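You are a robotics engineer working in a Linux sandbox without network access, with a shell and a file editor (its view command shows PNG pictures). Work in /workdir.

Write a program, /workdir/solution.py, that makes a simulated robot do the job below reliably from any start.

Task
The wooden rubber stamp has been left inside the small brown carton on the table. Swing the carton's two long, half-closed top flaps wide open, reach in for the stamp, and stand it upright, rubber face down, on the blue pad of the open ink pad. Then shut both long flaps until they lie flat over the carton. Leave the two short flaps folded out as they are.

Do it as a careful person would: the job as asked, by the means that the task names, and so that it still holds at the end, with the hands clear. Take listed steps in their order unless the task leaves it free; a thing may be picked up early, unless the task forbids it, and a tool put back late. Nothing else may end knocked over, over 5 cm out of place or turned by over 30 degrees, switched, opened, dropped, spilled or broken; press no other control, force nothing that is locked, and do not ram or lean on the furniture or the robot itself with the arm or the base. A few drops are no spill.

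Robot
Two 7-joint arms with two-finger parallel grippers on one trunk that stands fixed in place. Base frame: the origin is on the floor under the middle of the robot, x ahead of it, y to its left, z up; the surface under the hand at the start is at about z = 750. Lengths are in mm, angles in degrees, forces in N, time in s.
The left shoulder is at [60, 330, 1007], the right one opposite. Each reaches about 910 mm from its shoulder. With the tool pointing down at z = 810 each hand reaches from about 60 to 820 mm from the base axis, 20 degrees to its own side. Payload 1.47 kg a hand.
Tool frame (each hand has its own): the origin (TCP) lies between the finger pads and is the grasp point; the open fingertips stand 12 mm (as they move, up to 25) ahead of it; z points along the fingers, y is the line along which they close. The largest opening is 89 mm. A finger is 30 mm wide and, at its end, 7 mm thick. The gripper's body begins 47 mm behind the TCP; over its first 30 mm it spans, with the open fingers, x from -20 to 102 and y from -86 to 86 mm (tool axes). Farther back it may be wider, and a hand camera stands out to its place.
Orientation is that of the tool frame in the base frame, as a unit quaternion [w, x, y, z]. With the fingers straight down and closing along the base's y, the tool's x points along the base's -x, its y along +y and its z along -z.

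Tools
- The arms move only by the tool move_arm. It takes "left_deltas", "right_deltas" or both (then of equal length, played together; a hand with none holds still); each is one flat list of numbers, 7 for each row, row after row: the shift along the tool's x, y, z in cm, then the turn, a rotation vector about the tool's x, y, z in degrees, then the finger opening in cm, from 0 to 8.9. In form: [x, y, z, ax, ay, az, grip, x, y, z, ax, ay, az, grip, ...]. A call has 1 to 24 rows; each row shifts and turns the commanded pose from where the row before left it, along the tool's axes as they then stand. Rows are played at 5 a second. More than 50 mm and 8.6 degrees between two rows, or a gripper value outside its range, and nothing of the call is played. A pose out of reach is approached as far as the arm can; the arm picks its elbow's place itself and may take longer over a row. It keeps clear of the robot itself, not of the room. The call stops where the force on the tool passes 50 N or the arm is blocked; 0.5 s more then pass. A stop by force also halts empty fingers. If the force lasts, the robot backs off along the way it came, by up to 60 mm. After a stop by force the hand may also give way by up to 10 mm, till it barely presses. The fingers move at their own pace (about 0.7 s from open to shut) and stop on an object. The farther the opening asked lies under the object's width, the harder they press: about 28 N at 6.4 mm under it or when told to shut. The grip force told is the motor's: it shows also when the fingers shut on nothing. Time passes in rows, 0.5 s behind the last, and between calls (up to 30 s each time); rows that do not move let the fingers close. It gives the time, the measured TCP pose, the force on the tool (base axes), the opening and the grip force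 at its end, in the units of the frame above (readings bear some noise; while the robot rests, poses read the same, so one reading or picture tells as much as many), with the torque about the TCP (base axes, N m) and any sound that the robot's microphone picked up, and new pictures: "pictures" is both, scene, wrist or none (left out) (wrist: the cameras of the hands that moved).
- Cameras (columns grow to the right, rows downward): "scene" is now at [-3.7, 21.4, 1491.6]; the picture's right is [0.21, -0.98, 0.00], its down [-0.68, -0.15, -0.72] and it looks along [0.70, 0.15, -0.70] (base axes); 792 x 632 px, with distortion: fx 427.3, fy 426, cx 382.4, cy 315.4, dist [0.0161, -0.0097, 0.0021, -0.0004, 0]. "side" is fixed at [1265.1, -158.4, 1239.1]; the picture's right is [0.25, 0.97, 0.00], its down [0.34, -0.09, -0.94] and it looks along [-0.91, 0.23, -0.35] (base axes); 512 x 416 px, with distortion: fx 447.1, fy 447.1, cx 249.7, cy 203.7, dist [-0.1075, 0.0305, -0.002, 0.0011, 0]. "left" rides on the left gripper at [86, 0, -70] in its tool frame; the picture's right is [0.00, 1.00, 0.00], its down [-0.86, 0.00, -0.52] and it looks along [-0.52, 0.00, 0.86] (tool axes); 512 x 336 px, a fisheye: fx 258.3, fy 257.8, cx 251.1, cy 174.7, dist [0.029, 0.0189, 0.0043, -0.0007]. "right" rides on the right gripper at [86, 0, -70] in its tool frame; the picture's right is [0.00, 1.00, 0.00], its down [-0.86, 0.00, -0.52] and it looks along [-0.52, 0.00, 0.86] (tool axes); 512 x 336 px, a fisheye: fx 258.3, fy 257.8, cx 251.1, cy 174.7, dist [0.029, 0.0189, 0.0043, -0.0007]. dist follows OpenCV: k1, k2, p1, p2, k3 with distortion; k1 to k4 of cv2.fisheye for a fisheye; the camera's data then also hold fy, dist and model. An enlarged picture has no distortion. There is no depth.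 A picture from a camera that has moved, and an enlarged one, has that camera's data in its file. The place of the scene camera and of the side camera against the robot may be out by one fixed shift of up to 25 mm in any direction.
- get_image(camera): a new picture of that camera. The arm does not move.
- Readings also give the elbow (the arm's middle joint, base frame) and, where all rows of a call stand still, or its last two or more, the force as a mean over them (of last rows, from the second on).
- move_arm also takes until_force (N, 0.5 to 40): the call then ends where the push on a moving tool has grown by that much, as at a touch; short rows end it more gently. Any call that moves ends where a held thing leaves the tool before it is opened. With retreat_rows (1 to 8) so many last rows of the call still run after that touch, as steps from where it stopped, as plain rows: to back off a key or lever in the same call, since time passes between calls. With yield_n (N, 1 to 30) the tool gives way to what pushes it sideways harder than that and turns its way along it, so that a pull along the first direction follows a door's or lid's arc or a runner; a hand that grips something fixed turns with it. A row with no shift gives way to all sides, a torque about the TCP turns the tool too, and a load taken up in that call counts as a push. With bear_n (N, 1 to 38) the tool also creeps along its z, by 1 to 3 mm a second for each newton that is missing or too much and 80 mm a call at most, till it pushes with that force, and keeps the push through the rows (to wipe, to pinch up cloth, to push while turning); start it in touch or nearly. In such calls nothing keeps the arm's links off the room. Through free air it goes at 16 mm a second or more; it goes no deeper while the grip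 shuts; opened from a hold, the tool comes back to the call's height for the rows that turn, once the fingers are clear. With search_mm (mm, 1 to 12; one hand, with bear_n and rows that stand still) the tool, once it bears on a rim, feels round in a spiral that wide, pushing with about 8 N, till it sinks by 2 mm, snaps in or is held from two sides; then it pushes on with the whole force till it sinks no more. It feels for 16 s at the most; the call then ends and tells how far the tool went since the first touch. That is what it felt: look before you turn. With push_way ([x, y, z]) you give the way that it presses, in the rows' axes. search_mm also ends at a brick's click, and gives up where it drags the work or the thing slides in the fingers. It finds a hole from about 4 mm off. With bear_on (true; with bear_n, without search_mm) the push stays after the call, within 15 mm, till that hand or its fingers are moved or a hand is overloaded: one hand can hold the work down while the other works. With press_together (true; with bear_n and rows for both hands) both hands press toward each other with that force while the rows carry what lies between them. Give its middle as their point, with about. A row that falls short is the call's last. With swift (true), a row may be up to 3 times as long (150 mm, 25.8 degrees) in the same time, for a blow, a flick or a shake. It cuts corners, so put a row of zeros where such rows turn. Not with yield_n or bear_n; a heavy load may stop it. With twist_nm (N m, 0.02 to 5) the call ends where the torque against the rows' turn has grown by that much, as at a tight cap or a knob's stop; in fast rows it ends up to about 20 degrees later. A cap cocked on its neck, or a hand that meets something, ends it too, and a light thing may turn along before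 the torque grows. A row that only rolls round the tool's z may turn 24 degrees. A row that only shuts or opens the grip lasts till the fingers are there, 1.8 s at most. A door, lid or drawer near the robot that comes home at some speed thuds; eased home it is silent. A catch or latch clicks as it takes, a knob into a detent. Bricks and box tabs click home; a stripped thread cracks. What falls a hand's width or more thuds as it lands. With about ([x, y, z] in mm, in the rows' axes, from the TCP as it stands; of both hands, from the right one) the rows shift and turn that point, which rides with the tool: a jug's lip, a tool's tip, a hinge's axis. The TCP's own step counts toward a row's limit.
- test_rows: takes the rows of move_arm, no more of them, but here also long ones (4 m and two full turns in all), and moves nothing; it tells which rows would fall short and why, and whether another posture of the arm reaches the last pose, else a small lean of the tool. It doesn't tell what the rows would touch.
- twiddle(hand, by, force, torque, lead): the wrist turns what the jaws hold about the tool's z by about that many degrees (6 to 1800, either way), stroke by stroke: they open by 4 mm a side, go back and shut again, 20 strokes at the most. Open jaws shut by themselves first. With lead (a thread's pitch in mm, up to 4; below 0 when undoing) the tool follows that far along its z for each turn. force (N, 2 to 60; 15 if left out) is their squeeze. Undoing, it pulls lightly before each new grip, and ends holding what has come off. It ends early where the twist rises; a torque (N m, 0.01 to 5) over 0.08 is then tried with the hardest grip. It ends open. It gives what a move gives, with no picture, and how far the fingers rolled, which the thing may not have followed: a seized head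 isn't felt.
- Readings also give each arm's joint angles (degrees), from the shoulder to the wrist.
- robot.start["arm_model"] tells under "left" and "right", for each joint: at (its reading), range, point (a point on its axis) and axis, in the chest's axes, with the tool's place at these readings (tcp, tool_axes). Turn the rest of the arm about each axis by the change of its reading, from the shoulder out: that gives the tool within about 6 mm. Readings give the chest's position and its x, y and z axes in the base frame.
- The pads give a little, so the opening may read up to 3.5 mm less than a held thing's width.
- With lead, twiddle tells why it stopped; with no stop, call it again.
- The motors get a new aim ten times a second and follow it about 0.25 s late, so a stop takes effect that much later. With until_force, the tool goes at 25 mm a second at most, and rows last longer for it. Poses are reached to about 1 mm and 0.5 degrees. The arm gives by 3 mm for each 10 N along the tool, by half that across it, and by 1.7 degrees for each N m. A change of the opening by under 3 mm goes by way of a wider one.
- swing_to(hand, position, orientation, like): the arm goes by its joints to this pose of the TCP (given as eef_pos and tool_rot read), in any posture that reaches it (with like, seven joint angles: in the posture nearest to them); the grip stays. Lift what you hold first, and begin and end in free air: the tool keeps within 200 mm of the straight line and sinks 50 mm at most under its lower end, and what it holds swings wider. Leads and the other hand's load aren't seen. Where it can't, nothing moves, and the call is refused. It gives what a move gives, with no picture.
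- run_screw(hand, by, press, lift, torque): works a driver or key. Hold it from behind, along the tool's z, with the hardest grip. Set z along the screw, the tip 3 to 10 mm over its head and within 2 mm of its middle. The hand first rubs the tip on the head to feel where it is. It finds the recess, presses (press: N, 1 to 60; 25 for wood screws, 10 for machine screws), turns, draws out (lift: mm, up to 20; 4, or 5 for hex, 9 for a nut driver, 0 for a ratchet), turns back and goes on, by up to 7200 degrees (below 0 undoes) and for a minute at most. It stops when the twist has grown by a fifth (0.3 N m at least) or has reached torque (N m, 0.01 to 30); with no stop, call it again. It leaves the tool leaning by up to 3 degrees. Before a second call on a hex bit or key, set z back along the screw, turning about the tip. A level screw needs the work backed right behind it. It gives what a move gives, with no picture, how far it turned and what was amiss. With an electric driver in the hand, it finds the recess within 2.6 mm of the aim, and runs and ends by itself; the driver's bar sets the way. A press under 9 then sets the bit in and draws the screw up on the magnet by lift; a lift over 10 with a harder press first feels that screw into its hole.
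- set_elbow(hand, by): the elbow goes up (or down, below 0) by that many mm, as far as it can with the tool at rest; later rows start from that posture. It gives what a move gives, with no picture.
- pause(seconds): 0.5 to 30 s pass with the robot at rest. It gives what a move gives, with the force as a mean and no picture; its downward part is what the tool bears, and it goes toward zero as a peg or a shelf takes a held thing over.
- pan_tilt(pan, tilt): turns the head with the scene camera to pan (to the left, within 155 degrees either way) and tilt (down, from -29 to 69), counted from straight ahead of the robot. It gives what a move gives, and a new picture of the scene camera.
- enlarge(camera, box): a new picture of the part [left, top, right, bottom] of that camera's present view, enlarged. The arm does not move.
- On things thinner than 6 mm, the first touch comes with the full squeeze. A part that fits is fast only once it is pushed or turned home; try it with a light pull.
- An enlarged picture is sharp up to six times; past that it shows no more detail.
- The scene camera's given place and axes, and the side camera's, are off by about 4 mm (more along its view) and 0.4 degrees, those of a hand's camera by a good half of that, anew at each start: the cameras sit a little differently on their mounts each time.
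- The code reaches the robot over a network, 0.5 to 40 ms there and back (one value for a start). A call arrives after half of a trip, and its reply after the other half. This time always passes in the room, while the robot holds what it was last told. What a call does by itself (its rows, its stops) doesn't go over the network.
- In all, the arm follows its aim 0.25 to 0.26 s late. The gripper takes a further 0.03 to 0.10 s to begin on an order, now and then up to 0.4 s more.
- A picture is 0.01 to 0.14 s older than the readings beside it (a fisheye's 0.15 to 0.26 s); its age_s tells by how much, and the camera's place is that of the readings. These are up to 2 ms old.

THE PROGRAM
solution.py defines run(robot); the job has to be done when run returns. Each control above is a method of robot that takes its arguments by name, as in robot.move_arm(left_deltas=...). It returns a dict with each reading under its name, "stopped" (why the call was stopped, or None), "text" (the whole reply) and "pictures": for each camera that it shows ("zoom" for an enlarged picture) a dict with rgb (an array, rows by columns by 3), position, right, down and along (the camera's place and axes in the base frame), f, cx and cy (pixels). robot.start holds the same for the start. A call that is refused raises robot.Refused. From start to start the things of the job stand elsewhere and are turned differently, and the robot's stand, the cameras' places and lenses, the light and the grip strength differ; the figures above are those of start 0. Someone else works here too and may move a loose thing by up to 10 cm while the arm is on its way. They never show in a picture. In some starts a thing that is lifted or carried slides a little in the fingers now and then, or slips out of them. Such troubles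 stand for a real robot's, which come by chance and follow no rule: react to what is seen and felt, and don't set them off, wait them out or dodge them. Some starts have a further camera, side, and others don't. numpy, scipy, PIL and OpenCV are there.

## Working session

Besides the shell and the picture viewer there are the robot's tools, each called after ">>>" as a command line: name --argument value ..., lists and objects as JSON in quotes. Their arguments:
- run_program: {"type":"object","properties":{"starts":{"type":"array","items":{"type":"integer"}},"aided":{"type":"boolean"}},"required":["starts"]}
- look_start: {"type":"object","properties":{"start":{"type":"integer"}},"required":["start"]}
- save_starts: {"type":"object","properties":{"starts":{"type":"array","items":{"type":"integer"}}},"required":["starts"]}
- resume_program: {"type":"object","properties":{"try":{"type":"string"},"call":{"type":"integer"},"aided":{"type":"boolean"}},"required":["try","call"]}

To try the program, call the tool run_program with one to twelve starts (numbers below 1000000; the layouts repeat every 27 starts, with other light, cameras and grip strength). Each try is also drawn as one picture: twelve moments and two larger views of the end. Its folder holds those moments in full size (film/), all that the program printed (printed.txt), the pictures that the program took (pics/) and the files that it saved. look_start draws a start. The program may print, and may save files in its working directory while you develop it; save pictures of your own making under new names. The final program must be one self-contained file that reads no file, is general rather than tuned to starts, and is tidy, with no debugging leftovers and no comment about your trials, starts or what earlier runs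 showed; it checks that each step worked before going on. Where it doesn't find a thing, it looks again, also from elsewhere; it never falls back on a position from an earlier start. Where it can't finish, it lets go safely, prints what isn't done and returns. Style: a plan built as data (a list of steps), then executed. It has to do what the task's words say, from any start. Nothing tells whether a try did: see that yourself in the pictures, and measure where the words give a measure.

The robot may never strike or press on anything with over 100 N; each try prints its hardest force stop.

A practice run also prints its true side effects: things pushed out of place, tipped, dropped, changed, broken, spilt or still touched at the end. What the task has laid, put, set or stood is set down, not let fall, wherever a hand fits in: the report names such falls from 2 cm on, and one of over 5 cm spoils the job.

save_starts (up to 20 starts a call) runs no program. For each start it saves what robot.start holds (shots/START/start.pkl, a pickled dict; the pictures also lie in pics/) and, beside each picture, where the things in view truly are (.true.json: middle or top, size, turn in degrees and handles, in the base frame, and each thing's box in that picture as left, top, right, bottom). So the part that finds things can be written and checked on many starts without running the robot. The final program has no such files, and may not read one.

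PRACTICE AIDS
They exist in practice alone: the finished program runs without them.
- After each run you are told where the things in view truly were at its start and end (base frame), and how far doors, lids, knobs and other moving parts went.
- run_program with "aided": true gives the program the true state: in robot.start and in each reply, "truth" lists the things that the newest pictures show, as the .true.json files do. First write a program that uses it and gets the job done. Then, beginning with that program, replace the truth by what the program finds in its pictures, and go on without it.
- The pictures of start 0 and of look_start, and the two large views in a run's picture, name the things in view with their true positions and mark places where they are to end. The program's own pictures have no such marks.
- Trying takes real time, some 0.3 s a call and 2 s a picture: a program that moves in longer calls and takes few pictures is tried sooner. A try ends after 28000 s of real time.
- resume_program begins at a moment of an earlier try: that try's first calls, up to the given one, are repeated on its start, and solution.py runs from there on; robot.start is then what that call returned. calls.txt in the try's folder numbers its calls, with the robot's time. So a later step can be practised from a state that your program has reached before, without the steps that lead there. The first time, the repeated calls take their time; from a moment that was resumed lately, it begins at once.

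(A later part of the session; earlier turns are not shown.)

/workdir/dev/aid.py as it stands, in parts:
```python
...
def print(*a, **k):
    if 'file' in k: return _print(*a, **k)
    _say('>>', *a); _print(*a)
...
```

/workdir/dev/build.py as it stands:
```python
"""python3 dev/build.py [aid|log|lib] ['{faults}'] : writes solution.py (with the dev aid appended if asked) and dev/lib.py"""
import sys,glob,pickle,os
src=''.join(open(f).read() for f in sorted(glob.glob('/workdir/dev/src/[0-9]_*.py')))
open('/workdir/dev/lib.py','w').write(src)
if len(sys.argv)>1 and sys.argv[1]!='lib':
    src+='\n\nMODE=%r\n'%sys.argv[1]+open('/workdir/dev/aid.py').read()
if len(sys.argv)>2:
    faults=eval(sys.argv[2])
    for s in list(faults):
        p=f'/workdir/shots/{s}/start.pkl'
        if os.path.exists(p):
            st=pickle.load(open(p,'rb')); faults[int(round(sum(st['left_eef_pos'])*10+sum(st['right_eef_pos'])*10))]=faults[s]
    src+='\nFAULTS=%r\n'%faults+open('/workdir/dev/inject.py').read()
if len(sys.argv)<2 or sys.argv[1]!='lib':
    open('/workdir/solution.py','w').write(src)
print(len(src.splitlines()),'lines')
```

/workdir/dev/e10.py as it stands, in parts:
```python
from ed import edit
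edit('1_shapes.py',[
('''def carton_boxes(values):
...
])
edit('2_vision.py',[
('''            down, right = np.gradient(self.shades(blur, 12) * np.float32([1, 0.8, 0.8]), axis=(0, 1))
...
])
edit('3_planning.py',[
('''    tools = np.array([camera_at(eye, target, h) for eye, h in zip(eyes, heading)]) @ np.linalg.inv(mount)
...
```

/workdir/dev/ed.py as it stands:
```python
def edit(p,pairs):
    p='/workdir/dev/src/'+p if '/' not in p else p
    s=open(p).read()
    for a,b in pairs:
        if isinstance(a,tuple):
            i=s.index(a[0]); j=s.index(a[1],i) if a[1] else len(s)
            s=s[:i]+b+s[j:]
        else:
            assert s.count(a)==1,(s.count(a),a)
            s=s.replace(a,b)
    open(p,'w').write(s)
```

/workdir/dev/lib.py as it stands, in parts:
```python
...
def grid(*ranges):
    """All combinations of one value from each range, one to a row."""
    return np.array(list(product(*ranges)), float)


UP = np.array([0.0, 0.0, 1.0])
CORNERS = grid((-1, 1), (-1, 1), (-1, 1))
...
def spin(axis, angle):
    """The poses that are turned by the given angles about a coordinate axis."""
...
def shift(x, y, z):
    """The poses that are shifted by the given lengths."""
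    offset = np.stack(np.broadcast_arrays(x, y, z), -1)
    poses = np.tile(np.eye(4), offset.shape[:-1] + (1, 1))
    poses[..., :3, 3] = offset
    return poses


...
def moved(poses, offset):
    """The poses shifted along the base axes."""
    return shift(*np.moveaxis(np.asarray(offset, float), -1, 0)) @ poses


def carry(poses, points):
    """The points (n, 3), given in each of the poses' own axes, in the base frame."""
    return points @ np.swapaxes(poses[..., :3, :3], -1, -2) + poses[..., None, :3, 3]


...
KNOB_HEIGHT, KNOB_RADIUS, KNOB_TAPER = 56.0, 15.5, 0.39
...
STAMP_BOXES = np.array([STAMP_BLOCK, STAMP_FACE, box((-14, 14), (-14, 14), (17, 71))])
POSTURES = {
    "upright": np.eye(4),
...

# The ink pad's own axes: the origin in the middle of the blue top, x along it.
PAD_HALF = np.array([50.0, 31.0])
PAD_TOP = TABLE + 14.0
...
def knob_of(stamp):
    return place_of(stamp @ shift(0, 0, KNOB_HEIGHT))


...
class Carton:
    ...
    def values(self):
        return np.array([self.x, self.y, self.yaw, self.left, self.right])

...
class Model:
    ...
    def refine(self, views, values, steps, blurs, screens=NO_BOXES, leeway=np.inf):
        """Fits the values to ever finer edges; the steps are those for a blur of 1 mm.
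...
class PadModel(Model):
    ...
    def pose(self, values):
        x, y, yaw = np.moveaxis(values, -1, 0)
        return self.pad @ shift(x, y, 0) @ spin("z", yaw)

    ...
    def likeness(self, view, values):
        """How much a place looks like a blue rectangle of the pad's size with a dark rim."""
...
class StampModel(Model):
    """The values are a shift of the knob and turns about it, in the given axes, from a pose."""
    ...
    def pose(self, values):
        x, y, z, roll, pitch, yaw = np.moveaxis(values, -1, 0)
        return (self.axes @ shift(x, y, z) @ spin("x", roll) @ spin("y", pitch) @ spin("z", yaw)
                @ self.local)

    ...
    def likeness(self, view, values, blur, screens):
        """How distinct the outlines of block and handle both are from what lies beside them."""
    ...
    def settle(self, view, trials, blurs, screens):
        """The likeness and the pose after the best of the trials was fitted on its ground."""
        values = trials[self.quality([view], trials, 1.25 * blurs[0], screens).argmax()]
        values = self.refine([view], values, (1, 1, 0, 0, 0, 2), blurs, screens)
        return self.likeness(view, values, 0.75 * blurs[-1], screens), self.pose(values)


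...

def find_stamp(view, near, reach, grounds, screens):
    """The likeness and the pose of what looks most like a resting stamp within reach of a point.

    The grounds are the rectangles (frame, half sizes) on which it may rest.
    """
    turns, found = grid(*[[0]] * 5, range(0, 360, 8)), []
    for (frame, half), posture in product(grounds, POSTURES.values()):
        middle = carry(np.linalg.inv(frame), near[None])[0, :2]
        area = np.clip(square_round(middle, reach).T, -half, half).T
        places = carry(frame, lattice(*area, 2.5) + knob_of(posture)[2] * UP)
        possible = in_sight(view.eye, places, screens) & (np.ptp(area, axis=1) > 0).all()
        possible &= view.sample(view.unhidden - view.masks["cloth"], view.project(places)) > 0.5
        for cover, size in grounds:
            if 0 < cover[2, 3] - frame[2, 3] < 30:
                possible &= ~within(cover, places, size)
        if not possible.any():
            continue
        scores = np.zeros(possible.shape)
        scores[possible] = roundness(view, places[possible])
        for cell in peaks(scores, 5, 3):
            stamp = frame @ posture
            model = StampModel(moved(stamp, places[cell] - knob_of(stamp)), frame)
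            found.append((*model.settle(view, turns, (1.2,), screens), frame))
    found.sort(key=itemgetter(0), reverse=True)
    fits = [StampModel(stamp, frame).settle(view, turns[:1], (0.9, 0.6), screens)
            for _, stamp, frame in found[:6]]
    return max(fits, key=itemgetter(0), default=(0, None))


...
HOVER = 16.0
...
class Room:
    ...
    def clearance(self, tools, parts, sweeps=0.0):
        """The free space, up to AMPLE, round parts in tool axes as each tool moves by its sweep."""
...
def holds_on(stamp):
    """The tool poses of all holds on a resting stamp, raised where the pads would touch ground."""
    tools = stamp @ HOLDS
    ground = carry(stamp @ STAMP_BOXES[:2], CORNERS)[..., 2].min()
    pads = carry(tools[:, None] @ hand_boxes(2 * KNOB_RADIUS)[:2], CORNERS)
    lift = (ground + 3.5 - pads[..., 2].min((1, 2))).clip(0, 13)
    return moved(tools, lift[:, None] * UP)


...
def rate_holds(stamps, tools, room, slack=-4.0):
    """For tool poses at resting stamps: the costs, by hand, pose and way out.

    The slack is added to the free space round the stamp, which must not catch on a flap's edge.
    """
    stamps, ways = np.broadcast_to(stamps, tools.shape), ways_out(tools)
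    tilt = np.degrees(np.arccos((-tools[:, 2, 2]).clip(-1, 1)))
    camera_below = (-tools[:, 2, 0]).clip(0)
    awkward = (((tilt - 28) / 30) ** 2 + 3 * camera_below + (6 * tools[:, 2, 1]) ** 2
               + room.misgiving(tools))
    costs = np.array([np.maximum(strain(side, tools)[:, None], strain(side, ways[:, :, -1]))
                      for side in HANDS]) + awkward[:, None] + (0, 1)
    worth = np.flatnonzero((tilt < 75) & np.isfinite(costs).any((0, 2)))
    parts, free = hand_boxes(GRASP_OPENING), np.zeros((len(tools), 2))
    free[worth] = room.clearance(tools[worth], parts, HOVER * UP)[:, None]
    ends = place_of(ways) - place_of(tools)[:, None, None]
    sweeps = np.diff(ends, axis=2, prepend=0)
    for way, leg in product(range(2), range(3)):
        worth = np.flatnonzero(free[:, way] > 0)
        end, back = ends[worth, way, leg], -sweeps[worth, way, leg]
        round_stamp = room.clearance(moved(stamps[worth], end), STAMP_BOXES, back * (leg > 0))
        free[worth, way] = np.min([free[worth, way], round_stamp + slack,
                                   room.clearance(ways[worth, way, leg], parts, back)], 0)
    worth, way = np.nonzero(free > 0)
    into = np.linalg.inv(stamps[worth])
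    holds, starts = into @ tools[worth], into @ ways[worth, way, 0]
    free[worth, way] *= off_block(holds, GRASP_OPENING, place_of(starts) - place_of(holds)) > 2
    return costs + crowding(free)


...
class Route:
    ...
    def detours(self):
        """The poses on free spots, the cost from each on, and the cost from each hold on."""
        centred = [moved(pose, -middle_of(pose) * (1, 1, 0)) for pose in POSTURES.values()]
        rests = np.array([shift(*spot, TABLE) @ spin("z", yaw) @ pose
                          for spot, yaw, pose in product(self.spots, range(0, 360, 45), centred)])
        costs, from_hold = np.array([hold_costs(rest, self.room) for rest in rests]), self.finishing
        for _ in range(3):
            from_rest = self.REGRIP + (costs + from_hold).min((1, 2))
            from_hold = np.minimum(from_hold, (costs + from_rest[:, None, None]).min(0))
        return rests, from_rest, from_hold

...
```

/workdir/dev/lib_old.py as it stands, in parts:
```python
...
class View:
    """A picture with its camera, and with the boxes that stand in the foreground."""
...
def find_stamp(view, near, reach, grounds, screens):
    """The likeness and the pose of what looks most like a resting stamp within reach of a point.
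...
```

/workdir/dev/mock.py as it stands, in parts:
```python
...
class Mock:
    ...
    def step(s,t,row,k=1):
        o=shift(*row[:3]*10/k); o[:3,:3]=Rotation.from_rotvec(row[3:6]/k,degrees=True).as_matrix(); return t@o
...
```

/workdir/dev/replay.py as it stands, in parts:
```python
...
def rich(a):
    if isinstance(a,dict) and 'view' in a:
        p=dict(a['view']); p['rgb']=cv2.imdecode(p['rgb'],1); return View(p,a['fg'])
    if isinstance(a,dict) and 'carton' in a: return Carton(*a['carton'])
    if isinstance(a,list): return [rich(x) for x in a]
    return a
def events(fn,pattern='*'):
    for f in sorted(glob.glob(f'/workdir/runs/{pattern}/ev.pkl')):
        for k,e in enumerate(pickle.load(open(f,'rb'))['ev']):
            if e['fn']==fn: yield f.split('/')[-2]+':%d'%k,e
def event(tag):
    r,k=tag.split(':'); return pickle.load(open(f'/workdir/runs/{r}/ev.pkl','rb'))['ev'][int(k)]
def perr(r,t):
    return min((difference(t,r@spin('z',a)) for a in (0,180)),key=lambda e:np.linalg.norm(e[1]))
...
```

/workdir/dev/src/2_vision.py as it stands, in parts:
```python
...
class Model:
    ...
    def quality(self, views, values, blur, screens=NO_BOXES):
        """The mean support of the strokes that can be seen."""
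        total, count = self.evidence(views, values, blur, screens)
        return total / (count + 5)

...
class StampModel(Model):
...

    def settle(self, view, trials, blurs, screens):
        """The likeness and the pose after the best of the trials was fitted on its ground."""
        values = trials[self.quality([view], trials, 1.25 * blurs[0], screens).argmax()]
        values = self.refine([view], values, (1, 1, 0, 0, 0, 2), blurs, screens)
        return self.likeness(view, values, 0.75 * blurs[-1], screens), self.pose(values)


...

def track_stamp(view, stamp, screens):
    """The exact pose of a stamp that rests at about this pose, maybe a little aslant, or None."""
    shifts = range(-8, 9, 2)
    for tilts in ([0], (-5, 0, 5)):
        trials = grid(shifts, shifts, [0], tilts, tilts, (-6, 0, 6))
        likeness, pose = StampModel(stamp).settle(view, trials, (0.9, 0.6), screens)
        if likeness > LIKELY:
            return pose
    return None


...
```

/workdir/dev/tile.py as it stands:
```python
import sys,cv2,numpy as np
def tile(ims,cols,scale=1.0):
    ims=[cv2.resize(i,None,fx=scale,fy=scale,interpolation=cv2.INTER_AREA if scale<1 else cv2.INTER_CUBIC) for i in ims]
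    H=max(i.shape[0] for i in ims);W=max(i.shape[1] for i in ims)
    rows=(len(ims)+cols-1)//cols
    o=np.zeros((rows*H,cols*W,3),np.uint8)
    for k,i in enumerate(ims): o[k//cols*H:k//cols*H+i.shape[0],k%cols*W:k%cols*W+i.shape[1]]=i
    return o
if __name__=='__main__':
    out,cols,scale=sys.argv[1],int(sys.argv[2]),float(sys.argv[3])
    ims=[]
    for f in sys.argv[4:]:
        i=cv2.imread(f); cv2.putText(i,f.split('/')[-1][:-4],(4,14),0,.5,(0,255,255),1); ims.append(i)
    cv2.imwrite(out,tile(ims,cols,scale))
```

```bash
cd /workdir && export OMP_NUM_THREADS=1 OPENBLAS_NUM_THREADS=1 && cp -r dev/src dev/src_030 && python3 dev/build.py lib && cd dev && cat > t_prop.py <<'E'
from replay import *
for tag,e in events('find_stamp','030_start5'):
    t=e['truth']; a=rich(e['args'])
    raw=e['raw'].get('rubber stamp')
    print(tag,e['n'],'r',a[2],'near',a[1],'knob',knob_of(t) if t is not None else None,'tilt',raw and raw.get('tilt'),'yaw',raw and raw.get('yaw'),'d',np.linalg.norm((a[1]-knob_of(t))[:2]).round())
E
python3 t_prop.py | awk 'NR<22 || NR>80' | cut -c1-150
```

```text
1810 lines
030_start5:7 59 r 120.0 near [653.6 -39.8 780. ] knob [650. -40. 810.] tilt 0 yaw -90.0 d 4.0
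030_start5:11 77 r 120.0 near [622.7 249.3 770. ] knob [582. 314. 765.] tilt 109 yaw 130.0 d 76.0
030_start5:12 80 r 60.0 near [667.6 325.1 774.6] knob [582. 314. 765.] tilt 109 yaw 130.0 d 86.0
030_start5:13 83 r 60.0 near [667.6 325.1 774.6] knob [582. 314. 765.] tilt 109 yaw 130.0 d 86.0
030_start5:14 86 r 120.0 near [622.7 249.3 770. ] knob [582. 314. 765.] tilt 109 yaw 130.0 d 76.0
030_start5:15 89 r 120.0 near [652.  -37.6 784. ] knob [582. 314. 765.] tilt 109 yaw 130.0 d 359.0
030_start5:16 92 r 120.0 near [652.  -37.6 784. ] knob [582. 314. 765.] tilt 109 yaw 130.0 d 359.0
030_start5:18 107 r 120.0 near [653.5 -39.4 780. ] knob [582. 314. 765.] tilt 109 yaw 130.0 d 361.0
030_start5:19 110 r 120.0 near [653.5 -39.4 780. ] knob [582. 314. 765.] tilt 109 yaw 130.0 d 361.0
030_start5:20 113 r 120.0 near [586. 320. 770.] knob [582. 314. 765.] tilt 109 yaw 130.0 d 7.0
030_start5:21 116 r 60.0 near [606.7 325.2 774.6] knob [582. 314. 765.] tilt 109 yaw 130.0 d 27.0
030_start5:22 119 r 60.0 near [606.7 325.2 774.6] knob [582. 314. 765.] tilt 109 yaw 130.0 d 27.0
030_start5:23 122 r 120.0 near [586. 320. 770.] knob [582. 314. 765.] tilt 109 yaw 130.0 d 7.0
030_start5:24 125 r 60.0 near [618.  339.7 788.6] knob [582. 314. 765.] tilt 109 yaw 130.0 d 44.0
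030_start5:25 128 r 60.0 near [618.  339.7 788.6] knob [582. 314. 765.] tilt 109 yaw 130.0 d 44.0
030_start5:26 131 r 120.0 near [653.6  94.  913.6] knob [582. 314. 765.] tilt 109 yaw 130.0 d 231.0
030_start5:27 134 r 120.0 near [653.6  94.  913.6] knob [582. 314. 765.] tilt 109 yaw 130.0 d 231.0
030_start5:28 137 r 120.0 near [653.6  94.  776. ] knob [582. 314. 765.] tilt 109 yaw 130.0 d 231.0
030_start5:29 142 r 60.0 near [578.5 202.5 774.6] knob [582. 314. 765.] tilt 109 yaw 130.0 d 112.0
030_start5:30 145 r 60.0 near [578.5 202.5 774.6] knob [582. 314. 765.] tilt 109 yaw 130.0 d 112.0
030_start5:31 148 r 120.0 near [653.6  94.  776. ] knob [582. 314. 765.] tilt 109 yaw 130.0 d 231.0
030_start5:91 372 r 60.0 near [400.8 513.2 774.6] knob [582. 314. 765.] tilt 109 yaw 130.0 d 269.0
030_start5:92 375 r 60.0 near [400.8 513.2 774.6] knob [582. 314. 765.] tilt 109 yaw 130.0 d 269.0
030_start5:93 378 r 120.0 near [282. 448. 770.] knob [582. 314. 765.] tilt 109 yaw 130.0 d 329.0
030_start5:94 383 r 120.0 near [282. 192. 770.] knob [582. 314. 765.] tilt 109 yaw 130.0 d 324.0
030_start5:95 386 r 120.0 near [282. 192. 770.] knob [582. 314. 765.] tilt 109 yaw 130.0 d 324.0
030_start5:96 389 r 120.0 near [286.  96. 770.] knob [582. 314. 765.] tilt 109 yaw 130.0 d 368.0
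030_start5:97 392 r 120.0 near [286.  96. 770.] knob [582. 314. 765.] tilt 109 yaw 130.0 d 368.0
030_start5:98 395 r 120.0 near [278. 504. 770.] knob [582. 314. 765.] tilt 109 yaw 130.0 d 358.0
030_start5:99 398 r 120.0 near [278. 504. 770.] knob [582. 314. 765.] tilt 109 yaw 130.0 d 358.0
030_start5:100 401 r 120.0 near [622.7 249.3 770. ] knob [582. 314. 765.] tilt 109 yaw 130.0 d 76.0
030_start5:101 404 r 60.0 near [602.2 335.1 765.5] knob [582. 314. 765.] tilt 109 yaw 130.0 d 29.0
030_start5:102 407 r 60.0 near [602.2 335.1 765.5] knob [582. 314. 765.] tilt 109 yaw 130.0 d 29.0
030_start5:108 430 r 120.0 near [611.9 370.3 794. ] knob [615. 378. 821.] tilt 5 yaw 155.0 d 8.0
030_start5:109 433 r 120.0 near [611.9 370.3 794. ] knob [615. 378. 821.] tilt 5 yaw 155.0 d 8.0
030_start5:110 436 r 60.0 near [616.  381.8 794. ] knob [615. 378. 821.] tilt 5 yaw 155.0 d 4.0
030_start5:111 439 r 60.0 near [616.  381.8 794. ] knob [615. 378. 821.] tilt 5 yaw 155.0 d 4.0
030_start5:113 452 r 120.0 near [622. 388. 770.] knob [615. 378. 821.] tilt 5 yaw 155.0 d 12.0
030_start5:114 455 r 120.0 near [622. 388. 770.] knob [615. 378. 821.] tilt 5 yaw 155.0 d 12.0
030_start5:115 458 r 120.0 near [670. 520. 770.] knob [615. 378. 821.] tilt 5 yaw 155.0 d 152.0
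030_start5:116 461 r 120.0 near [670. 520. 770.] knob [615. 378. 821.] tilt 5 yaw 155.0 d 152.0
030_start5:117 464 r 120.0 near [653.6  94.5 913.6] knob [615. 378. 821.] tilt 5 yaw 155.0 d 286.0
030_start5:118 467 r 120.0 near [653.6  94.5 913.6] knob [615. 378. 821.] tilt 5 yaw 155.0 d 286.0
030_start5:119 470 r 120.0 near [653.6  94.5 776. ] knob [615. 378. 821.] tilt 5 yaw 155.0 d 286.0
030_start5:120 475 r 60.0 near [579.3 204.  774.6] knob [615. 378. 821.] tilt 5 yaw 155.0 d 178.0
030_start5:121 478 r 60.0 near [579.3 204.  774.6] knob [615. 378. 821.] tilt 5 yaw 155.0 d 178.0
030_start5:122 481 r 120.0 near [653.6  94.5 776. ] knob [615. 378. 821.] tilt 5 yaw 155.0 d 286.0
030_start5:123 484 r 60.0 near [760.4 159.2 774.6] knob [615. 378. 821.] tilt 5 yaw 155.0 d 263.0
030_start5:124 487 r 60.0 near [760.4 159.2 774.6] knob [615. 378. 821.] tilt 5 yaw 155.0 d 263.0
030_start5:125 492 r 120.0 near [330. 392. 770.] knob [615. 378. 821.] tilt 5 yaw 155.0 d 285.0
030_start5:126 495 r 120.0 near [330. 392. 770.] knob [615. 378. 821.] tilt 5 yaw 155.0 d 285.0
030_start5:127 498 r 120.0 near [330. 340. 770.] knob [615. 378. 821.] tilt 5 yaw 155.0 d 288.0
030_start5:128 501 r 60.0 near [268.4 250.8 774.6] knob [615. 378. 821.] tilt 5 yaw 155.0 d 369.0
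030_start5:129 504 r 60.0 near [268.4 250.8 774.6] knob [615. 378. 821.] tilt 5 yaw 155.0 d 369.0
030_start5:130 507 r 120.0 near [330. 340. 770.] knob [615. 378. 821.] tilt 5 yaw 155.0 d 288.0
030_start5:131 510 r 120.0 near [330. 144. 770.] knob [615. 378. 821.] tilt 5 yaw 155.0 d 369.0
030_start5:132 513 r 120.0 near [330. 144. 770.] knob [615. 378. 821.] tilt 5 yaw 155.0 d 369.0
030_start5:133 516 r 120.0 near [653.5 -38.9 780. ] knob [615. 378. 821.] tilt 5 yaw 155.0 d 419.0
030_start5:134 519 r 120.0 near [653.5 -38.9 780. ] knob [615. 378. 821.] tilt 5 yaw 155.0 d 419.0
030_start5:135 522 r 120.0 near [489.1 -38.7 907.9] knob [615. 378. 821.] tilt 5 yaw 155.0 d 435.0
030_start5:136 525 r 120.0 near [489.1 -38.7 907.9] knob [615. 378. 821.] tilt 5 yaw 155.0 d 435.0
030_start5:137 528 r 120.0 near [489.1 -38.7 776. ] knob [615. 378. 821.] tilt 5 yaw 155.0 d 435.0
030_start5:138 533 r 120.0 near [489.1 -38.7 776. ] knob [615. 378. 821.] tilt 5 yaw 155.0 d 435.0
030_start5:139 538 r 60.0 near [557.7  30.8 901.3] knob [615. 378. 821.] tilt 5 yaw 155.0 d 352.0
030_start5:140 541 r 60.0 near [557.7  30.8 901.3] knob [615. 378. 821.] tilt 5 yaw 155.0 d 352.0
030_start5:141 550 r 120.0 near [858. 440. 770.] knob [615. 378. 821.] tilt 5 yaw 155.0 d 251.0
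030_start5:142 553 r 60.0 near [747.4 543.2 774.6] knob [615. 378. 821.] tilt 5 yaw 155.0 d 212.0
030_start5:143 556 r 60.0 near [747.4 543.2 774.6] knob [615. 378. 821.] tilt 5 yaw 155.0 d 212.0
030_start5:144 559 r 120.0 near [858. 440. 770.] knob [615. 378. 821.] tilt 5 yaw 155.0 d 251.0
030_start5:145 568 r 120.0 near [766. 452. 770.] knob [615. 378. 821.] tilt 5 yaw 155.0 d 168.0
030_start5:146 571 r 120.0 near [766. 452. 770.] knob [615. 378. 821.] tilt 5 yaw 155.0 d 168.0
030_start5:147 574 r 120.0 near [350. 652. 770.] knob [615. 378. 821.] tilt 5 yaw 155.0 d 381.0
030_start5:148 577 r 120.0 near [350. 652. 770.] knob [615. 378. 821.] tilt 5 yaw 155.0 d 381.0
030_start5:149 580 r 120.0 near [342.  24. 770.] knob [615. 378. 821.] tilt 5 yaw 155.0 d 447.0
030_start5:150 583 r 120.0 near [342.  24. 770.] knob [615. 378. 821.] tilt 5 yaw 155.0 d 447.0
030_start5:151 592 r 120.0 near [278. 452. 770.] knob [615. 378. 821.] tilt 5 yaw 155.0 d 345.0
030_start5:152 595 r 120.0 near [278. 452. 770.] knob [615. 378. 821.] tilt 5 yaw 155.0 d 345.0
030_start5:153 598 r 120.0 near [270. 232. 770.] knob [615. 378. 821.] tilt 5 yaw 155.0 d 375.0
030_start5:154 601 r 120.0 near [270. 232. 770.] knob [615. 378. 821.] tilt 5 yaw 155.0 d 375.0
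030_start5:155 606 r 120.0 near [278. 504. 770.] knob [615. 378. 821.] tilt 5 yaw 155.0 d 360.0
030_start5:156 609 r 60.0 near [370.  557.3 774.6] knob [615. 378. 821.] tilt 5 yaw 155.0 d 304.0
030_start5:157 612 r 60.0 near [370.  557.3 774.6] knob [615. 378. 821.] tilt 5 yaw 155.0 d 304.0
030_start5:158 615 r 120.0 near [278. 504. 770.] knob [615. 378. 821.] tilt 5 yaw 155.0 d 360.0
030_start5:159 618 r 60.0 near [376.1 438.3 774.6] knob [615. 378. 821.] tilt 5 yaw 155.0 d 246.0
030_start5:160 621 r 60.0 near [376.1 438.3 774.6] knob [615. 378. 821.] tilt 5 yaw 155.0 d 246.0
030_start5:161 624 r 120.0 near [266. 144. 770.] knob [615. 378. 821.] tilt 5 yaw 155.0 d 420.0
030_start5:162 629 r 60.0 near [261.6  48.8 780. ] knob [615. 378. 821.] tilt 5 yaw 155.0 d 483.0
030_start5:163 632 r 60.0 near [261.6  48.8 780. ] knob [615. 378. 821.] tilt 5 yaw 155.0 d 483.0
030_start5:164 635 r 120.0 near [266. 144. 770.] knob [615. 378. 821.] tilt 5 yaw 155.0 d 420.0
030_start5:165 638 r 120.0 near [286.  96. 770.] knob [615. 378. 821.] tilt 5 yaw 155.0 d 433.0
030_start5:166 641 r 120.0 near [286.  96. 770.] knob [615. 378. 821.] tilt 5 yaw 155.0 d 433.0
030_start5:167 644 r 60.0 near [193.8  10.  774.6] knob [615. 378. 821.] tilt 5 yaw 155.0 d 559.0
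030_start5:168 647 r 60.0 near [193.8  10.  774.6] knob [615. 378. 821.] tilt 5 yaw 155.0 d 559.0
030_start5:169 650 r 120.0 near [286. 680. 770.] knob [615. 378. 821.] tilt 5 yaw 155.0 d 447.0
030_start5:170 653 r 60.0 near [358.3 712.4 774.6] knob [615. 378. 821.] tilt 5 yaw 155.0 d 422.0
030_start5:171 658 r 60.0 near [358.3 712.4 774.6] knob [615. 378. 821.] tilt 5 yaw 155.0 d 422.0
030_start5:172 661 r 120.0 near [286. 680. 770.] knob [615. 378. 821.] tilt 5 yaw 155.0 d 447.0
030_start5:173 664 r 120.0 near [611.9 370.3 794. ] knob [615. 378. 821.] tilt 5 yaw 155.0 d 8.0
030_start5:174 667 r 120.0 near [611.9 370.3 794. ] knob [615. 378. 821.] tilt 5 yaw 155.0 d 8.0
030_start5:175 670 r 60.0 near [615.4 381.4 794. ] knob [615. 378. 821.] tilt 5 yaw 155.0 d 3.0
030_start5:181 691 r 120.0 near [611.9 370.3 794. ] knob [612. 371. 820.] tilt 0 yaw 139.0 d 1.0
030_start5:190 755 r 120.0 near [612.2 374.7 794. ] knob [612. 371. 820.] tilt 0 yaw 139.0 d 4.0
```

```bash
cd /workdir && export OMP_NUM_THREADS=1 OPENBLAS_NUM_THREADS=1 && cp dev/lib.py dev/lib_old.py && cd dev && python3 - <<'E'
from ed import edit
edit('1_shapes.py',[(('POSTURES = {','\n# The ink pad'),'''

def lying(axis, angle):
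    """The pose of a stamp that is tipped about one of its axes, with its knob on the ground."""
    return shift(0, 0, KNOB_RADIUS) @ spin(axis, angle) @ shift(0, 0, -KNOB_HEIGHT)


# How the stamp rests on level ground (upright, on its side, on its end), and across a low step.
POSTURES = [np.eye(4), lying("x", 89.5), lying("y", 111.5)]
PROPPED = [lying("x", 71), lying("x", 108)]
''')])
edit('2_vision.py',[('product(grounds, POSTURES.values())','product(grounds, POSTURES + PROPPED)'),
(('''    fits = [StampModel(stamp, frame).settle(view, turns[:1]''','''    return max(fits'''),
'''    leans = grid([0], [0], [0], (0, -5, 5), (0, -5, 5), [0])
    fits = [StampModel(stamp, frame).settle(view, leans, (0.9, 0.6), screens)
            for _, stamp, frame in found[:6]]
''')])
edit('3_planning.py',[('for pose in POSTURES.values()]','for pose in POSTURES]'),
('''    ground = carry(stamp @ STAMP_BOXES[:2], CORNERS)[..., 2].min()
''','''    ground = knob_of(stamp)[2] - (KNOB_HEIGHT if stamp[2, 2] > 0.7 else KNOB_RADIUS)
'''),
('(ground + 3.5 - pads','(ground + 1 - pads'),
('''room.clearance(tools[worth], parts, HOVER * UP)[:, None]''','''room.clearance(moved(tools[worth], 2.5 * UP), parts, HOVER * UP)[:, None]''')])
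E
cd .. && python3 dev/build.py lib && cd dev && grep -n "POSTURES" mock.py t_routes2.py | head; python3 - <<'E'
import sys; sys.path.insert(0,'/workdir/dev')
import lib_old as o, lib as n, numpy as np
np.set_printoptions(precision=2,suppress=True)
for a,b in zip(o.POSTURES.values(),n.POSTURES):
    print(o.knob_of(a),o.carry(a@o.STAMP_BOXES[:2],o.CORNERS)[...,2].min(),'|',n.knob_of(b),n.carry(b@n.STAMP_BOXES[:2],n.CORNERS)[...,2].min())
for b in n.PROPPED: print(n.knob_of(b),n.carry(b@n.STAMP_BOXES[:2],n.CORNERS)[...,2].min())
E
```

```text
1816 lines
mock.py:66:            post=list(POSTURES.values())[r.choice(3,p=(.25,.65,.1))]
mock.py:102:            post=min(POSTURES.values(),key=lambda p:abs(p[2,2]-s.stamp[2,2]))
[ 0.  0. 56.] 0.0 | [ 0.  0. 56.] 0.0
[  0.   -55.99  15.98] 0.5720180459814603 | [ 0.   0.  15.5] 0.5467722696540722
[51.92  0.   14.82] 0.9652770509345174 | [ 0.   0.  15.5] 1.232561405433696
[ 0.   0.  15.5] -15.139563377962244
[ 0.   0.  15.5] 13.606834797155745
```

```bash
cd /workdir/dev && export OMP_NUM_THREADS=1 OPENBLAS_NUM_THREADS=1 && sed -i 's/list(POSTURES.values())/POSTURES/; s/POSTURES.values()/POSTURES/' mock.py && sed -n 60,110p mock.py && cat > t_prop2.py <<'E'
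from replay import *
import lib_old
k0=int(sys.argv[1]); pat=sys.argv[2]; every=int(sys.argv[3])
def old(a):
    v=lib_old.View(a[0].picture,a[0].foreground)
    return lib_old.find_stamp(v,*a[1:])
neg=0
for i,(tag,e) in enumerate(events('find_stamp',pat)):
    t=e['truth']
    if t is None: continue
    pos=np.abs((e['args'][1]-knob_of(t))[:2]).max()<e['args'][2]
    if not pos:
        neg+=1
        if neg%every: continue
    if (i if pos else neg//every)%2!=k0: continue
    a=rich(e['args']); line='%-20s %s r%3d tilt%3d'%(tag,'POS' if pos else 'neg',a[2],np.degrees(np.arccos(t[2,2])))
    for f in (old,lambda a:find_stamp(*a)):
        t0=time.time(); q,st=f(a)
        line+=' | q%.2f'%q+(' k%3.0f a%3.0f'%(np.linalg.norm(knob_of(st)-knob_of(t)),np.linalg.norm(perr(st,t)[1])) if st is not None else '')+' %.0fs'%(time.time()-t0)
    print(line,flush=True)
E
(timeout 550 python3 t_prop2.py 0 030_start5 5 > /tmp/a0.txt 2>&1 &  timeout 550 python3 t_prop2.py 1 030_start5 5 > /tmp/a1.txt 2>&1; wait); cat /tmp/a0.txt /tmp/a1.txt | sort -k2,2 -k1,1V
```

```text
        else: return
        s.move_at=1e9; s.log.append('   ** shove %s %s'%(what,d)); s.notes.append('(%d shove %s)'%(s.n,what))
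    def drop(s):
        at=middle_of(s.stamp); s.width[s.holder]=0.; s.holder=None; r=s.rng
        inside=within(s.carton.frame,at[None],CARTON_HALF).all()
        for k in range(500):
            post=POSTURES[r.choice(3,p=(.25,.65,.1))]
            xy=at[:2]+r.normal(0,18+k/4,2); p=shift(*xy,TABLE)
            if within(s.carton.frame,place_of(p)[None],CARTON_HALF).all(): p=moved(p,4*UP)
            st=p@spin('z',r.uniform(0,360))@post; st=moved(st,(place_of(p)-middle_of(st))*(1,1,0))
            if gap(st@STAMP_BOXES,np.concatenate([s.carton.boxes[1:],[s.pad@PAD_CASE],s.stacks,s.hands()]))>0.5: break
        s.stamp=st; s.log.append('   ** drop to %s %s'%(middle_of(st),st[:3,2])); s.notes.append('(%d drop %s)'%(s.n,'in' if p[2,3]>751 else 'out'))
    def contacts(s,side):
        """pushes flaps; returns name and depth of the worst rigid contact"""
        hand=s.tool[side]@hand_boxes(s.width[side]); mine=hand
        if s.holder==side: mine=np.concatenate([hand,s.stamp@STAMP_BOXES])
        worst=[]
        for flap in HANDS:
            slab=lambda a:(s.carton.flap_frame(flap,a)@LONG_FLAP)[None]
            a0=s.carton.angle(flap); g=gap(mine,slab(a0))
            if g<0:
                for da in np.ravel([(k,-k) for k in np.arange(.5,14,.5)]):
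                    if 0<=a0+da<=170 and gap(mine,slab(a0+da))>=0:
                        s.carton=s.carton.with_angle(flap,a0+da)
                        if s.width[side]>5 or gap(hand[:4],slab(a0))>=0: s.grazed+=abs(da)
                        break
                else: worst.append((g,'flap'))
        table=box((0,2000),(-2000,2000),(0,TABLE))[None]
        for name,b in (('body',s.carton.frame@CARTON_BODY),('pad',(s.pad@PAD_CASE)[None]),('stack',s.stacks),('table',table),('hand',s.tool[-side]@hand_boxes(s.width[-side]))):
            worst.append((gap(hand,b),'hand-'+name))
            if s.holder==side: worst.append((gap(s.stamp@STAMP_BOXES[:2],b)+.3,'load-'+name))
        if not s.holder: worst.append((gap(hand,s.stamp@STAMP_BOXES[:2]),'hand-block')); 
        if not s.holder:
            k=carry(np.linalg.inv(hand),knob_of(s.stamp)[None])[:,0]; half=np.linalg.norm(hand[:,:3,:3],axis=1)
            worst.append((np.linalg.norm(((np.abs(k)-1).clip(0)*half),axis=1).min()-KNOB_RADIUS+2,'hand-knob'))
        return min(worst)
    def set_grip(s,side,w):
        if s.holder==side:
            if w<30: return
            s.holder=None; low=carry(s.stamp@STAMP_BOXES[:2],CORNERS)[...,2].min()
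            on=within(s.pad,place_of(s.stamp)[None],PAD_HALF).all(); ground=PAD_TOP if on else TABLE+4*within(s.carton.frame,place_of(s.stamp)[None],CARTON_HALF).all()
            if low-ground>4: s.note('FALL %.0f'%(low-ground))
            post=min(POSTURES,key=lambda p:abs(p[2,2]-s.stamp[2,2]))
            yaw=max(range(0,360),key=lambda a:np.trace((spin('z',a)@post)[:3,:3].T@s.stamp[:3,:3]))
            alt=max(range(0,360),key=lambda a:np.trace((spin('z',a)@post@spin('z',180))[:3,:3].T@s.stamp[:3,:3]))
            st=max((shift(0,0,ground)@spin('z',yaw)@post,shift(0,0,ground)@spin('z',alt)@post@spin('z',180)),key=lambda p:np.trace(p[:3,:3].T@s.stamp[:3,:3]))
            s.stamp=moved(st,(middle_of(s.stamp)-middle_of(st))*(1,1,0))
        elif w<30<s.width[side] and not s.holder:
            k=carry(np.linalg.inv(s.tool[side]),knob_of(s.stamp)[None])[0]
            if abs(k[0])<13 and abs(k[1])<s.width[side]/2 and -12<k[2]<22:
                s.stamp=moved(s.stamp,-k[1]*s.tool[side][:3,1]*(1,1,0)); s.holder=side; s.held=np.linalg.inv(s.tool[side])@s.stamp; s.width[side]=31.; return
030_start5:7         POS r120 tilt  0 | q0.37 k  3 a  0 4s | q0.37 k  3 a  0 6s
030_start5:11        POS r120 tilt110 | q0.25 k 78 a 83 3s | q0.49 k  3 a  3 4s
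030_start5:14        POS r120 tilt110 | q0.22 k  3 a 27 3s | q0.47 k  3 a  3 4s
030_start5:20        POS r120 tilt110 | q0.23 k  5 a 84 3s | q0.47 k  4 a  2 5s
030_start5:21        POS r 60 tilt110 | q0.24 k 76 a 91 2s | q0.48 k  4 a  2 4s
030_start5:22        POS r 60 tilt110 | q0.27 k  4 a 21 2s | q0.46 k  4 a  3 3s
030_start5:23        POS r120 tilt110 | q0.26 k 50 a 93 3s | q0.44 k  3 a  2 4s
030_start5:24        POS r 60 tilt110 | q0.25 k 76 a 98 3s | q0.49 k  4 a  2 4s
030_start5:25        POS r 60 tilt110 | q0.28 k  4 a 21 3s | q0.46 k  4 a  2 4s
030_start5:18        neg r120 tilt110 | q0.15 k440 a 96 4s | q0.20 k469 a 68 7s
030_start5:29        neg r 60 tilt110 | q0.16 k112 a113 2s | q0.16 k112 a113 3s
030_start5:34        neg r120 tilt110 | q0.28 k419 a 81 5s | q0.27 k564 a118 8s
030_start5:39        neg r120 tilt110 | q0.27 k445 a 91 4s | q0.22 k441 a 60 6s
030_start5:44        neg r 60 tilt110 | q0.21 k445 a 73 4s | q0.24 k472 a 40 7s
030_start5:49        neg r120 tilt110 | q0.24 k312 a 92 5s | q0.25 k313 a 93 7s
030_start5:54        neg r120 tilt110 | q0.26 k353 a127 5s | q0.24 k500 a113 7s
030_start5:59        neg r120 tilt110 | q0.18 k327 a 83 3s | q0.26 k231 a 89 4s
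030_start5:64        neg r120 tilt110 | q0.26 k622 a 85 2s | q0.26 k622 a 84 3s
030_start5:69        neg r 60 tilt110 | q0.16 k367 a120 2s | q0.16 k367 a120 3s
030_start5:74        neg r120 tilt110 | q0.21 k283 a 87 2s | q0.21 k281 a 84 3s
030_start5:79        neg r120 tilt110 | q0.25 k439 a146 2s | q0.25 k439 a147 4s
030_start5:84        neg r120 tilt110 | q0.23 k273 a130 3s | q0.23 k273 a131 4s
030_start5:89        neg r 60 tilt110 | q0.19 k598 a139 2s | q0.22 k597 a136 3s
030_start5:94        neg r120 tilt110 | q0.17 k205 a114 2s | q0.17 k205 a114 4s
030_start5:99        neg r120 tilt110 | q0.21 k267 a126 2s | q0.23 k214 a 82 4s
030_start5:100       POS r120 tilt110 | q0.27 k  4 a 21 3s | q0.48 k  3 a  3 4s
030_start5:101       POS r 60 tilt110 | q0.25 k 75 a 90 3s | q0.48 k  4 a  2 4s
030_start5:102       POS r 60 tilt110 | q0.27 k  4 a 21 3s | q0.46 k  4 a  2 4s
030_start5:108       POS r120 tilt  6 | q0.20 k 45 a112 3s | q0.20 k 45 a112 4s
030_start5:109       POS r120 tilt  6 | q0.27 k  4 a  7 3s | q0.27 k  4 a  7 4s
030_start5:110       POS r 60 tilt  6 | q0.19 k  6 a  6 3s | q0.23 k 42 a107 4s
030_start5:111       POS r 60 tilt  6 | q0.21 k 48 a112 3s | q0.22 k 45 a117 4s
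030_start5:113       POS r120 tilt  6 | q0.22 k  6 a  6 3s | q0.37 k  4 a  2 4s
030_start5:114       POS r120 tilt  6 | q0.22 k 44 a113 3s | q0.22 k 43 a113 5s
030_start5:173       POS r120 tilt  6 | q0.20 k138 a112 3s | q0.24 k137 a116 4s
030_start5:174       POS r120 tilt  6 | q0.28 k  4 a  7 3s | q0.28 k  4 a  7 4s
030_start5:175       POS r 60 tilt  6 | q0.24 k  4 a  7 3s | q0.24 k  4 a  7 4s
030_start5:181       POS r120 tilt  0 | q0.44 k  4 a  0 3s | q0.44 k  4 a  0 4s
030_start5:190       POS r120 tilt  0 | q0.44 k  4 a  0 3s | q0.44 k  4 a  0 4s
030_start5:119       neg r120 tilt  6 | q0.30 k195 a112 3s | q0.33 k194 a116 5s
030_start5:124       neg r 60 tilt  6 | q0.23 k251 a 98 3s | q0.27 k250 a104 4s
030_start5:129       neg r 60 tilt  6 | q0.21 k375 a116 2s | q0.21 k375 a116 3s
030_start5:134       neg r120 tilt  6 | q0.19 k370 a 26 4s | q0.20 k508 a115 6s
030_start5:139       neg r 60 tilt  6 | q0.19 k357 a119 5s | q0.22 k358 a125 7s
030_start5:144       neg r120 tilt  6 | q0.19 k220 a 85 2s | q0.22 k221 a117 3s
030_start5:149       neg r120 tilt  6 | q0.20 k455 a 65 3s | q0.24 k503 a108 5s
030_start5:154       neg r120 tilt  6 | q0.21 k470 a115 3s | q0.21 k470 a115 3s
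030_start5:159       neg r 60 tilt  6 | q0.16 k251 a113 2s | q0.16 k279 a 96 3s
030_start5:164       neg r120 tilt  6 | q0.22 k271 a126 2s | q0.21 k271 a125 3s
030_start5:169       neg r120 tilt  6 | q0.25 k445 a127 2s | q0.25 k437 a124 3s
```

```bash
cd /workdir/dev && export OMP_NUM_THREADS=1 OPENBLAS_NUM_THREADS=1 && cat > t_prop3.py <<'E'
from replay import *
import inspect
src=inspect.getsource(lib.find_stamp)
src=src[:src.index('    leans =')]+'    return found\n'
exec(src.replace('def find_stamp','def cands'),lib.__dict__)
def variants(view,found,screens):
    out=[]
    for name,trials in (('none',np.zeros((1,6))),('lean',grid([0],[0],[0],(0,-5,5),(0,-5,5),[0])),('shiftlean',grid((0,-3,3),(0,-3,3),[0],(0,-5,5),(0,-5,5),(0,-5,5)))):
        out.append(max((StampModel(st,fr).settle(view,trials,(0.9,0.6),screens) for _,st,fr in found[:6]),key=itemgetter(0)))
    fits=[]
    for _,st,fr in found[:6]:
        m=StampModel(st,fr); v=m.refine([view],np.zeros(6),(1,1,0,2,2,2),(1.2,0.9,0.6),screens,leeway=np.array([99,99,99,5,5,99.]))
        fits.append((m.likeness(view,v,0.45,screens),m.pose(v)))
    out.append(max(fits,key=itemgetter(0)))
    return out
k0=int(sys.argv[1])
for k in [108,109,110,111,113,114,173,174,175,7,181,119,124,34,39,54,64][k0::2]:
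    e=event('030_start5:%d'%k); a=rich(e['args']); t=e['truth']; f=lib.cands(*a)
    rank=[i for i,c in enumerate(f) if np.linalg.norm(knob_of(c[1])-knob_of(t))<9 and np.linalg.norm(perr(c[1],t)[1])<15][:1]
    print(k,rank,' | '.join('q%.2f k%3.0f a%3.0f'%(q,np.linalg.norm(knob_of(st)-knob_of(t)),np.linalg.norm(perr(st,t)[1])) for q,st in variants(a[0],f,a[4])),flush=True)
E
(timeout 550 python3 t_prop3.py 0 > /tmp/a0.txt 2>&1 &  timeout 550 python3 t_prop3.py 1 > /tmp/a1.txt 2>&1; wait); cat /tmp/a0.txt /tmp/a1.txt | sort -n
```

```text
7 [0] q0.37 k  3 a  0 | q0.37 k  3 a  0 | q0.37 k  3 a  0 | q0.37 k  3 a  1
34 [] q0.26 k564 a122 | q0.27 k564 a118 | q0.27 k564 a118 | q0.28 k563 a123
39 [] q0.21 k459 a129 | q0.22 k441 a 60 | q0.24 k472 a138 | q0.21 k442 a 59
54 [] q0.20 k335 a146 | q0.24 k500 a113 | q0.24 k500 a113 | q0.23 k354 a126
64 [] q0.26 k621 a 85 | q0.26 k622 a 84 | q0.26 k622 a 84 | q0.26 k627 a 92
108 [48] q0.20 k 45 a112 | q0.20 k 45 a112 | q0.20 k 45 a112 | q0.27 k 45 a112
109 [0] q0.27 k  4 a  7 | q0.27 k  4 a  7 | q0.27 k  4 a  7 | q0.37 k  3 a  1
110 [0] q0.19 k  6 a  6 | q0.23 k 42 a107 | q0.41 k  4 a  2 | q0.41 k  3 a  1
111 [29] q0.19 k 45 a112 | q0.22 k 45 a117 | q0.26 k 44 a107 | q0.23 k 45 a114
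113 [0] q0.22 k  6 a  6 | q0.37 k  4 a  2 | q0.37 k  4 a  2 | q0.42 k  4 a  2
114 [49] q0.22 k 43 a113 | q0.22 k 43 a113 | q0.22 k 43 a113 | q0.21 k 61 a117
119 [] q0.30 k194 a112 | q0.33 k194 a116 | q0.33 k194 a116 | q0.35 k194 a115
124 [] q0.23 k253 a116 | q0.27 k250 a104 | q0.27 k250 a104 | q0.28 k250 a104
173 [49] q0.22 k 45 a112 | q0.24 k137 a116 | q0.24 k137 a116 | q0.23 k138 a115
174 [0] q0.28 k  4 a  7 | q0.28 k  4 a  7 | q0.28 k  4 a  7 | q0.40 k  4 a  3
175 [1] q0.24 k  4 a  7 | q0.24 k  4 a  7 | q0.40 k  4 a  2 | q0.42 k  4 a  1
181 [0] q0.44 k  4 a  0 | q0.44 k  4 a  0 | q0.44 k  4 a  0 | q0.45 k  4 a  1
```

```bash
cd /workdir/dev && export OMP_NUM_THREADS=1 OPENBLAS_NUM_THREADS=1 && python3 - <<'E'
from ed import edit
edit('2_vision.py',[
(('''    leans = grid([0], [0], [0], (0, -5, 5)''','''def track_stamp'''),
'''    fits = [(StampModel(stamp, frame).settle(view, turns[:1], (0.9, 0.6), screens, lean), lean)
            for (_, stamp, frame), lean in product(found[:6], (0, 2))]
    return max([(likeness - 0.02 * lean, pose) for (likeness, pose), lean in fits],
               key=itemgetter(0), default=(0, None))


'''),
(('''    def settle(self''','''        return self.likeness(view, values, 0.75'''),
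'''    def settle(self, view, trials, blurs, screens, lean=0):
        """The likeness and the pose after the best of the trials was fitted on its ground."""
        values = trials[self.quality([view], trials, 1.25 * blurs[0], screens).argmax()]
        values = self.refine([view], values, (1, 1, 0, lean, lean, 2), blurs, screens)
''')])
E
cd .. && python3 dev/build.py lib && cd dev && python3 - <<'E'
from replay import *
from collections import Counter
c=Counter()
for tag,e in events('find_stamp'):
    t=e['truth']
    if t is None: continue
    pos=np.abs((e['args'][1]-knob_of(t))[:2]).max()<e['args'][2]
    c[tag[:3],bool(pos),len(e['args'])]+=1
print(sorted(c.items()))
E
```

```text
1816 lines
[(('009', True, 5), 10), (('011', True, 5), 20), (('012', True, 5), 15), (('013', True, 5), 43), (('016', False, 5), 3), (('016', True, 5), 73), (('017', False, 5), 100), (('017', True, 5), 165), (('018', True, 5), 33), (('020', False, 5), 154), (('020', True, 5), 70), (('022', False, 5), 2), (('022', True, 5), 36), (('023', False, 5), 2), (('023', True, 5), 45), (('025', False, 5), 34), (('025', True, 5), 28), (('026', True, 5), 25), (('027', True, 5), 34), (('028', True, 5), 23), (('029', True, 5), 22), (('030', False, 5), 148), (('030', True, 5), 75)]
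```

```bash
cd /workdir/dev && export OMP_NUM_THREADS=1 OPENBLAS_NUM_THREADS=1 && (nohup python3 t_prop2.py 0 '0[23][05789]*' 3 > /tmp/a0.txt 2>&1 &  nohup python3 t_prop2.py 1 '0[23][05789]*' 3 > /tmp/a1.txt 2>&1; wait); wc -l /tmp/a?.txt
```

```text
Still running in the background as job /tmp/bash_jobs.1000/057feacdd191 (pid 18912).
```

```bash
wc -l /tmp/a?.txt; tail -n 1 /tmp/a?.txt
```

```text
  180 /tmp/a0.txt
  182 /tmp/a1.txt
  362 total
==> /tmp/a0.txt <==
030_start9:65        POS r120 tilt110 | q0.44 k  2 a  2 2s | q0.44 k  2 a  2 4s

==> /tmp/a1.txt <==
030_start9:89        POS r120 tilt  0 | q0.43 k  1 a  0 4s | q0.43 k  1 a  0 7s
```

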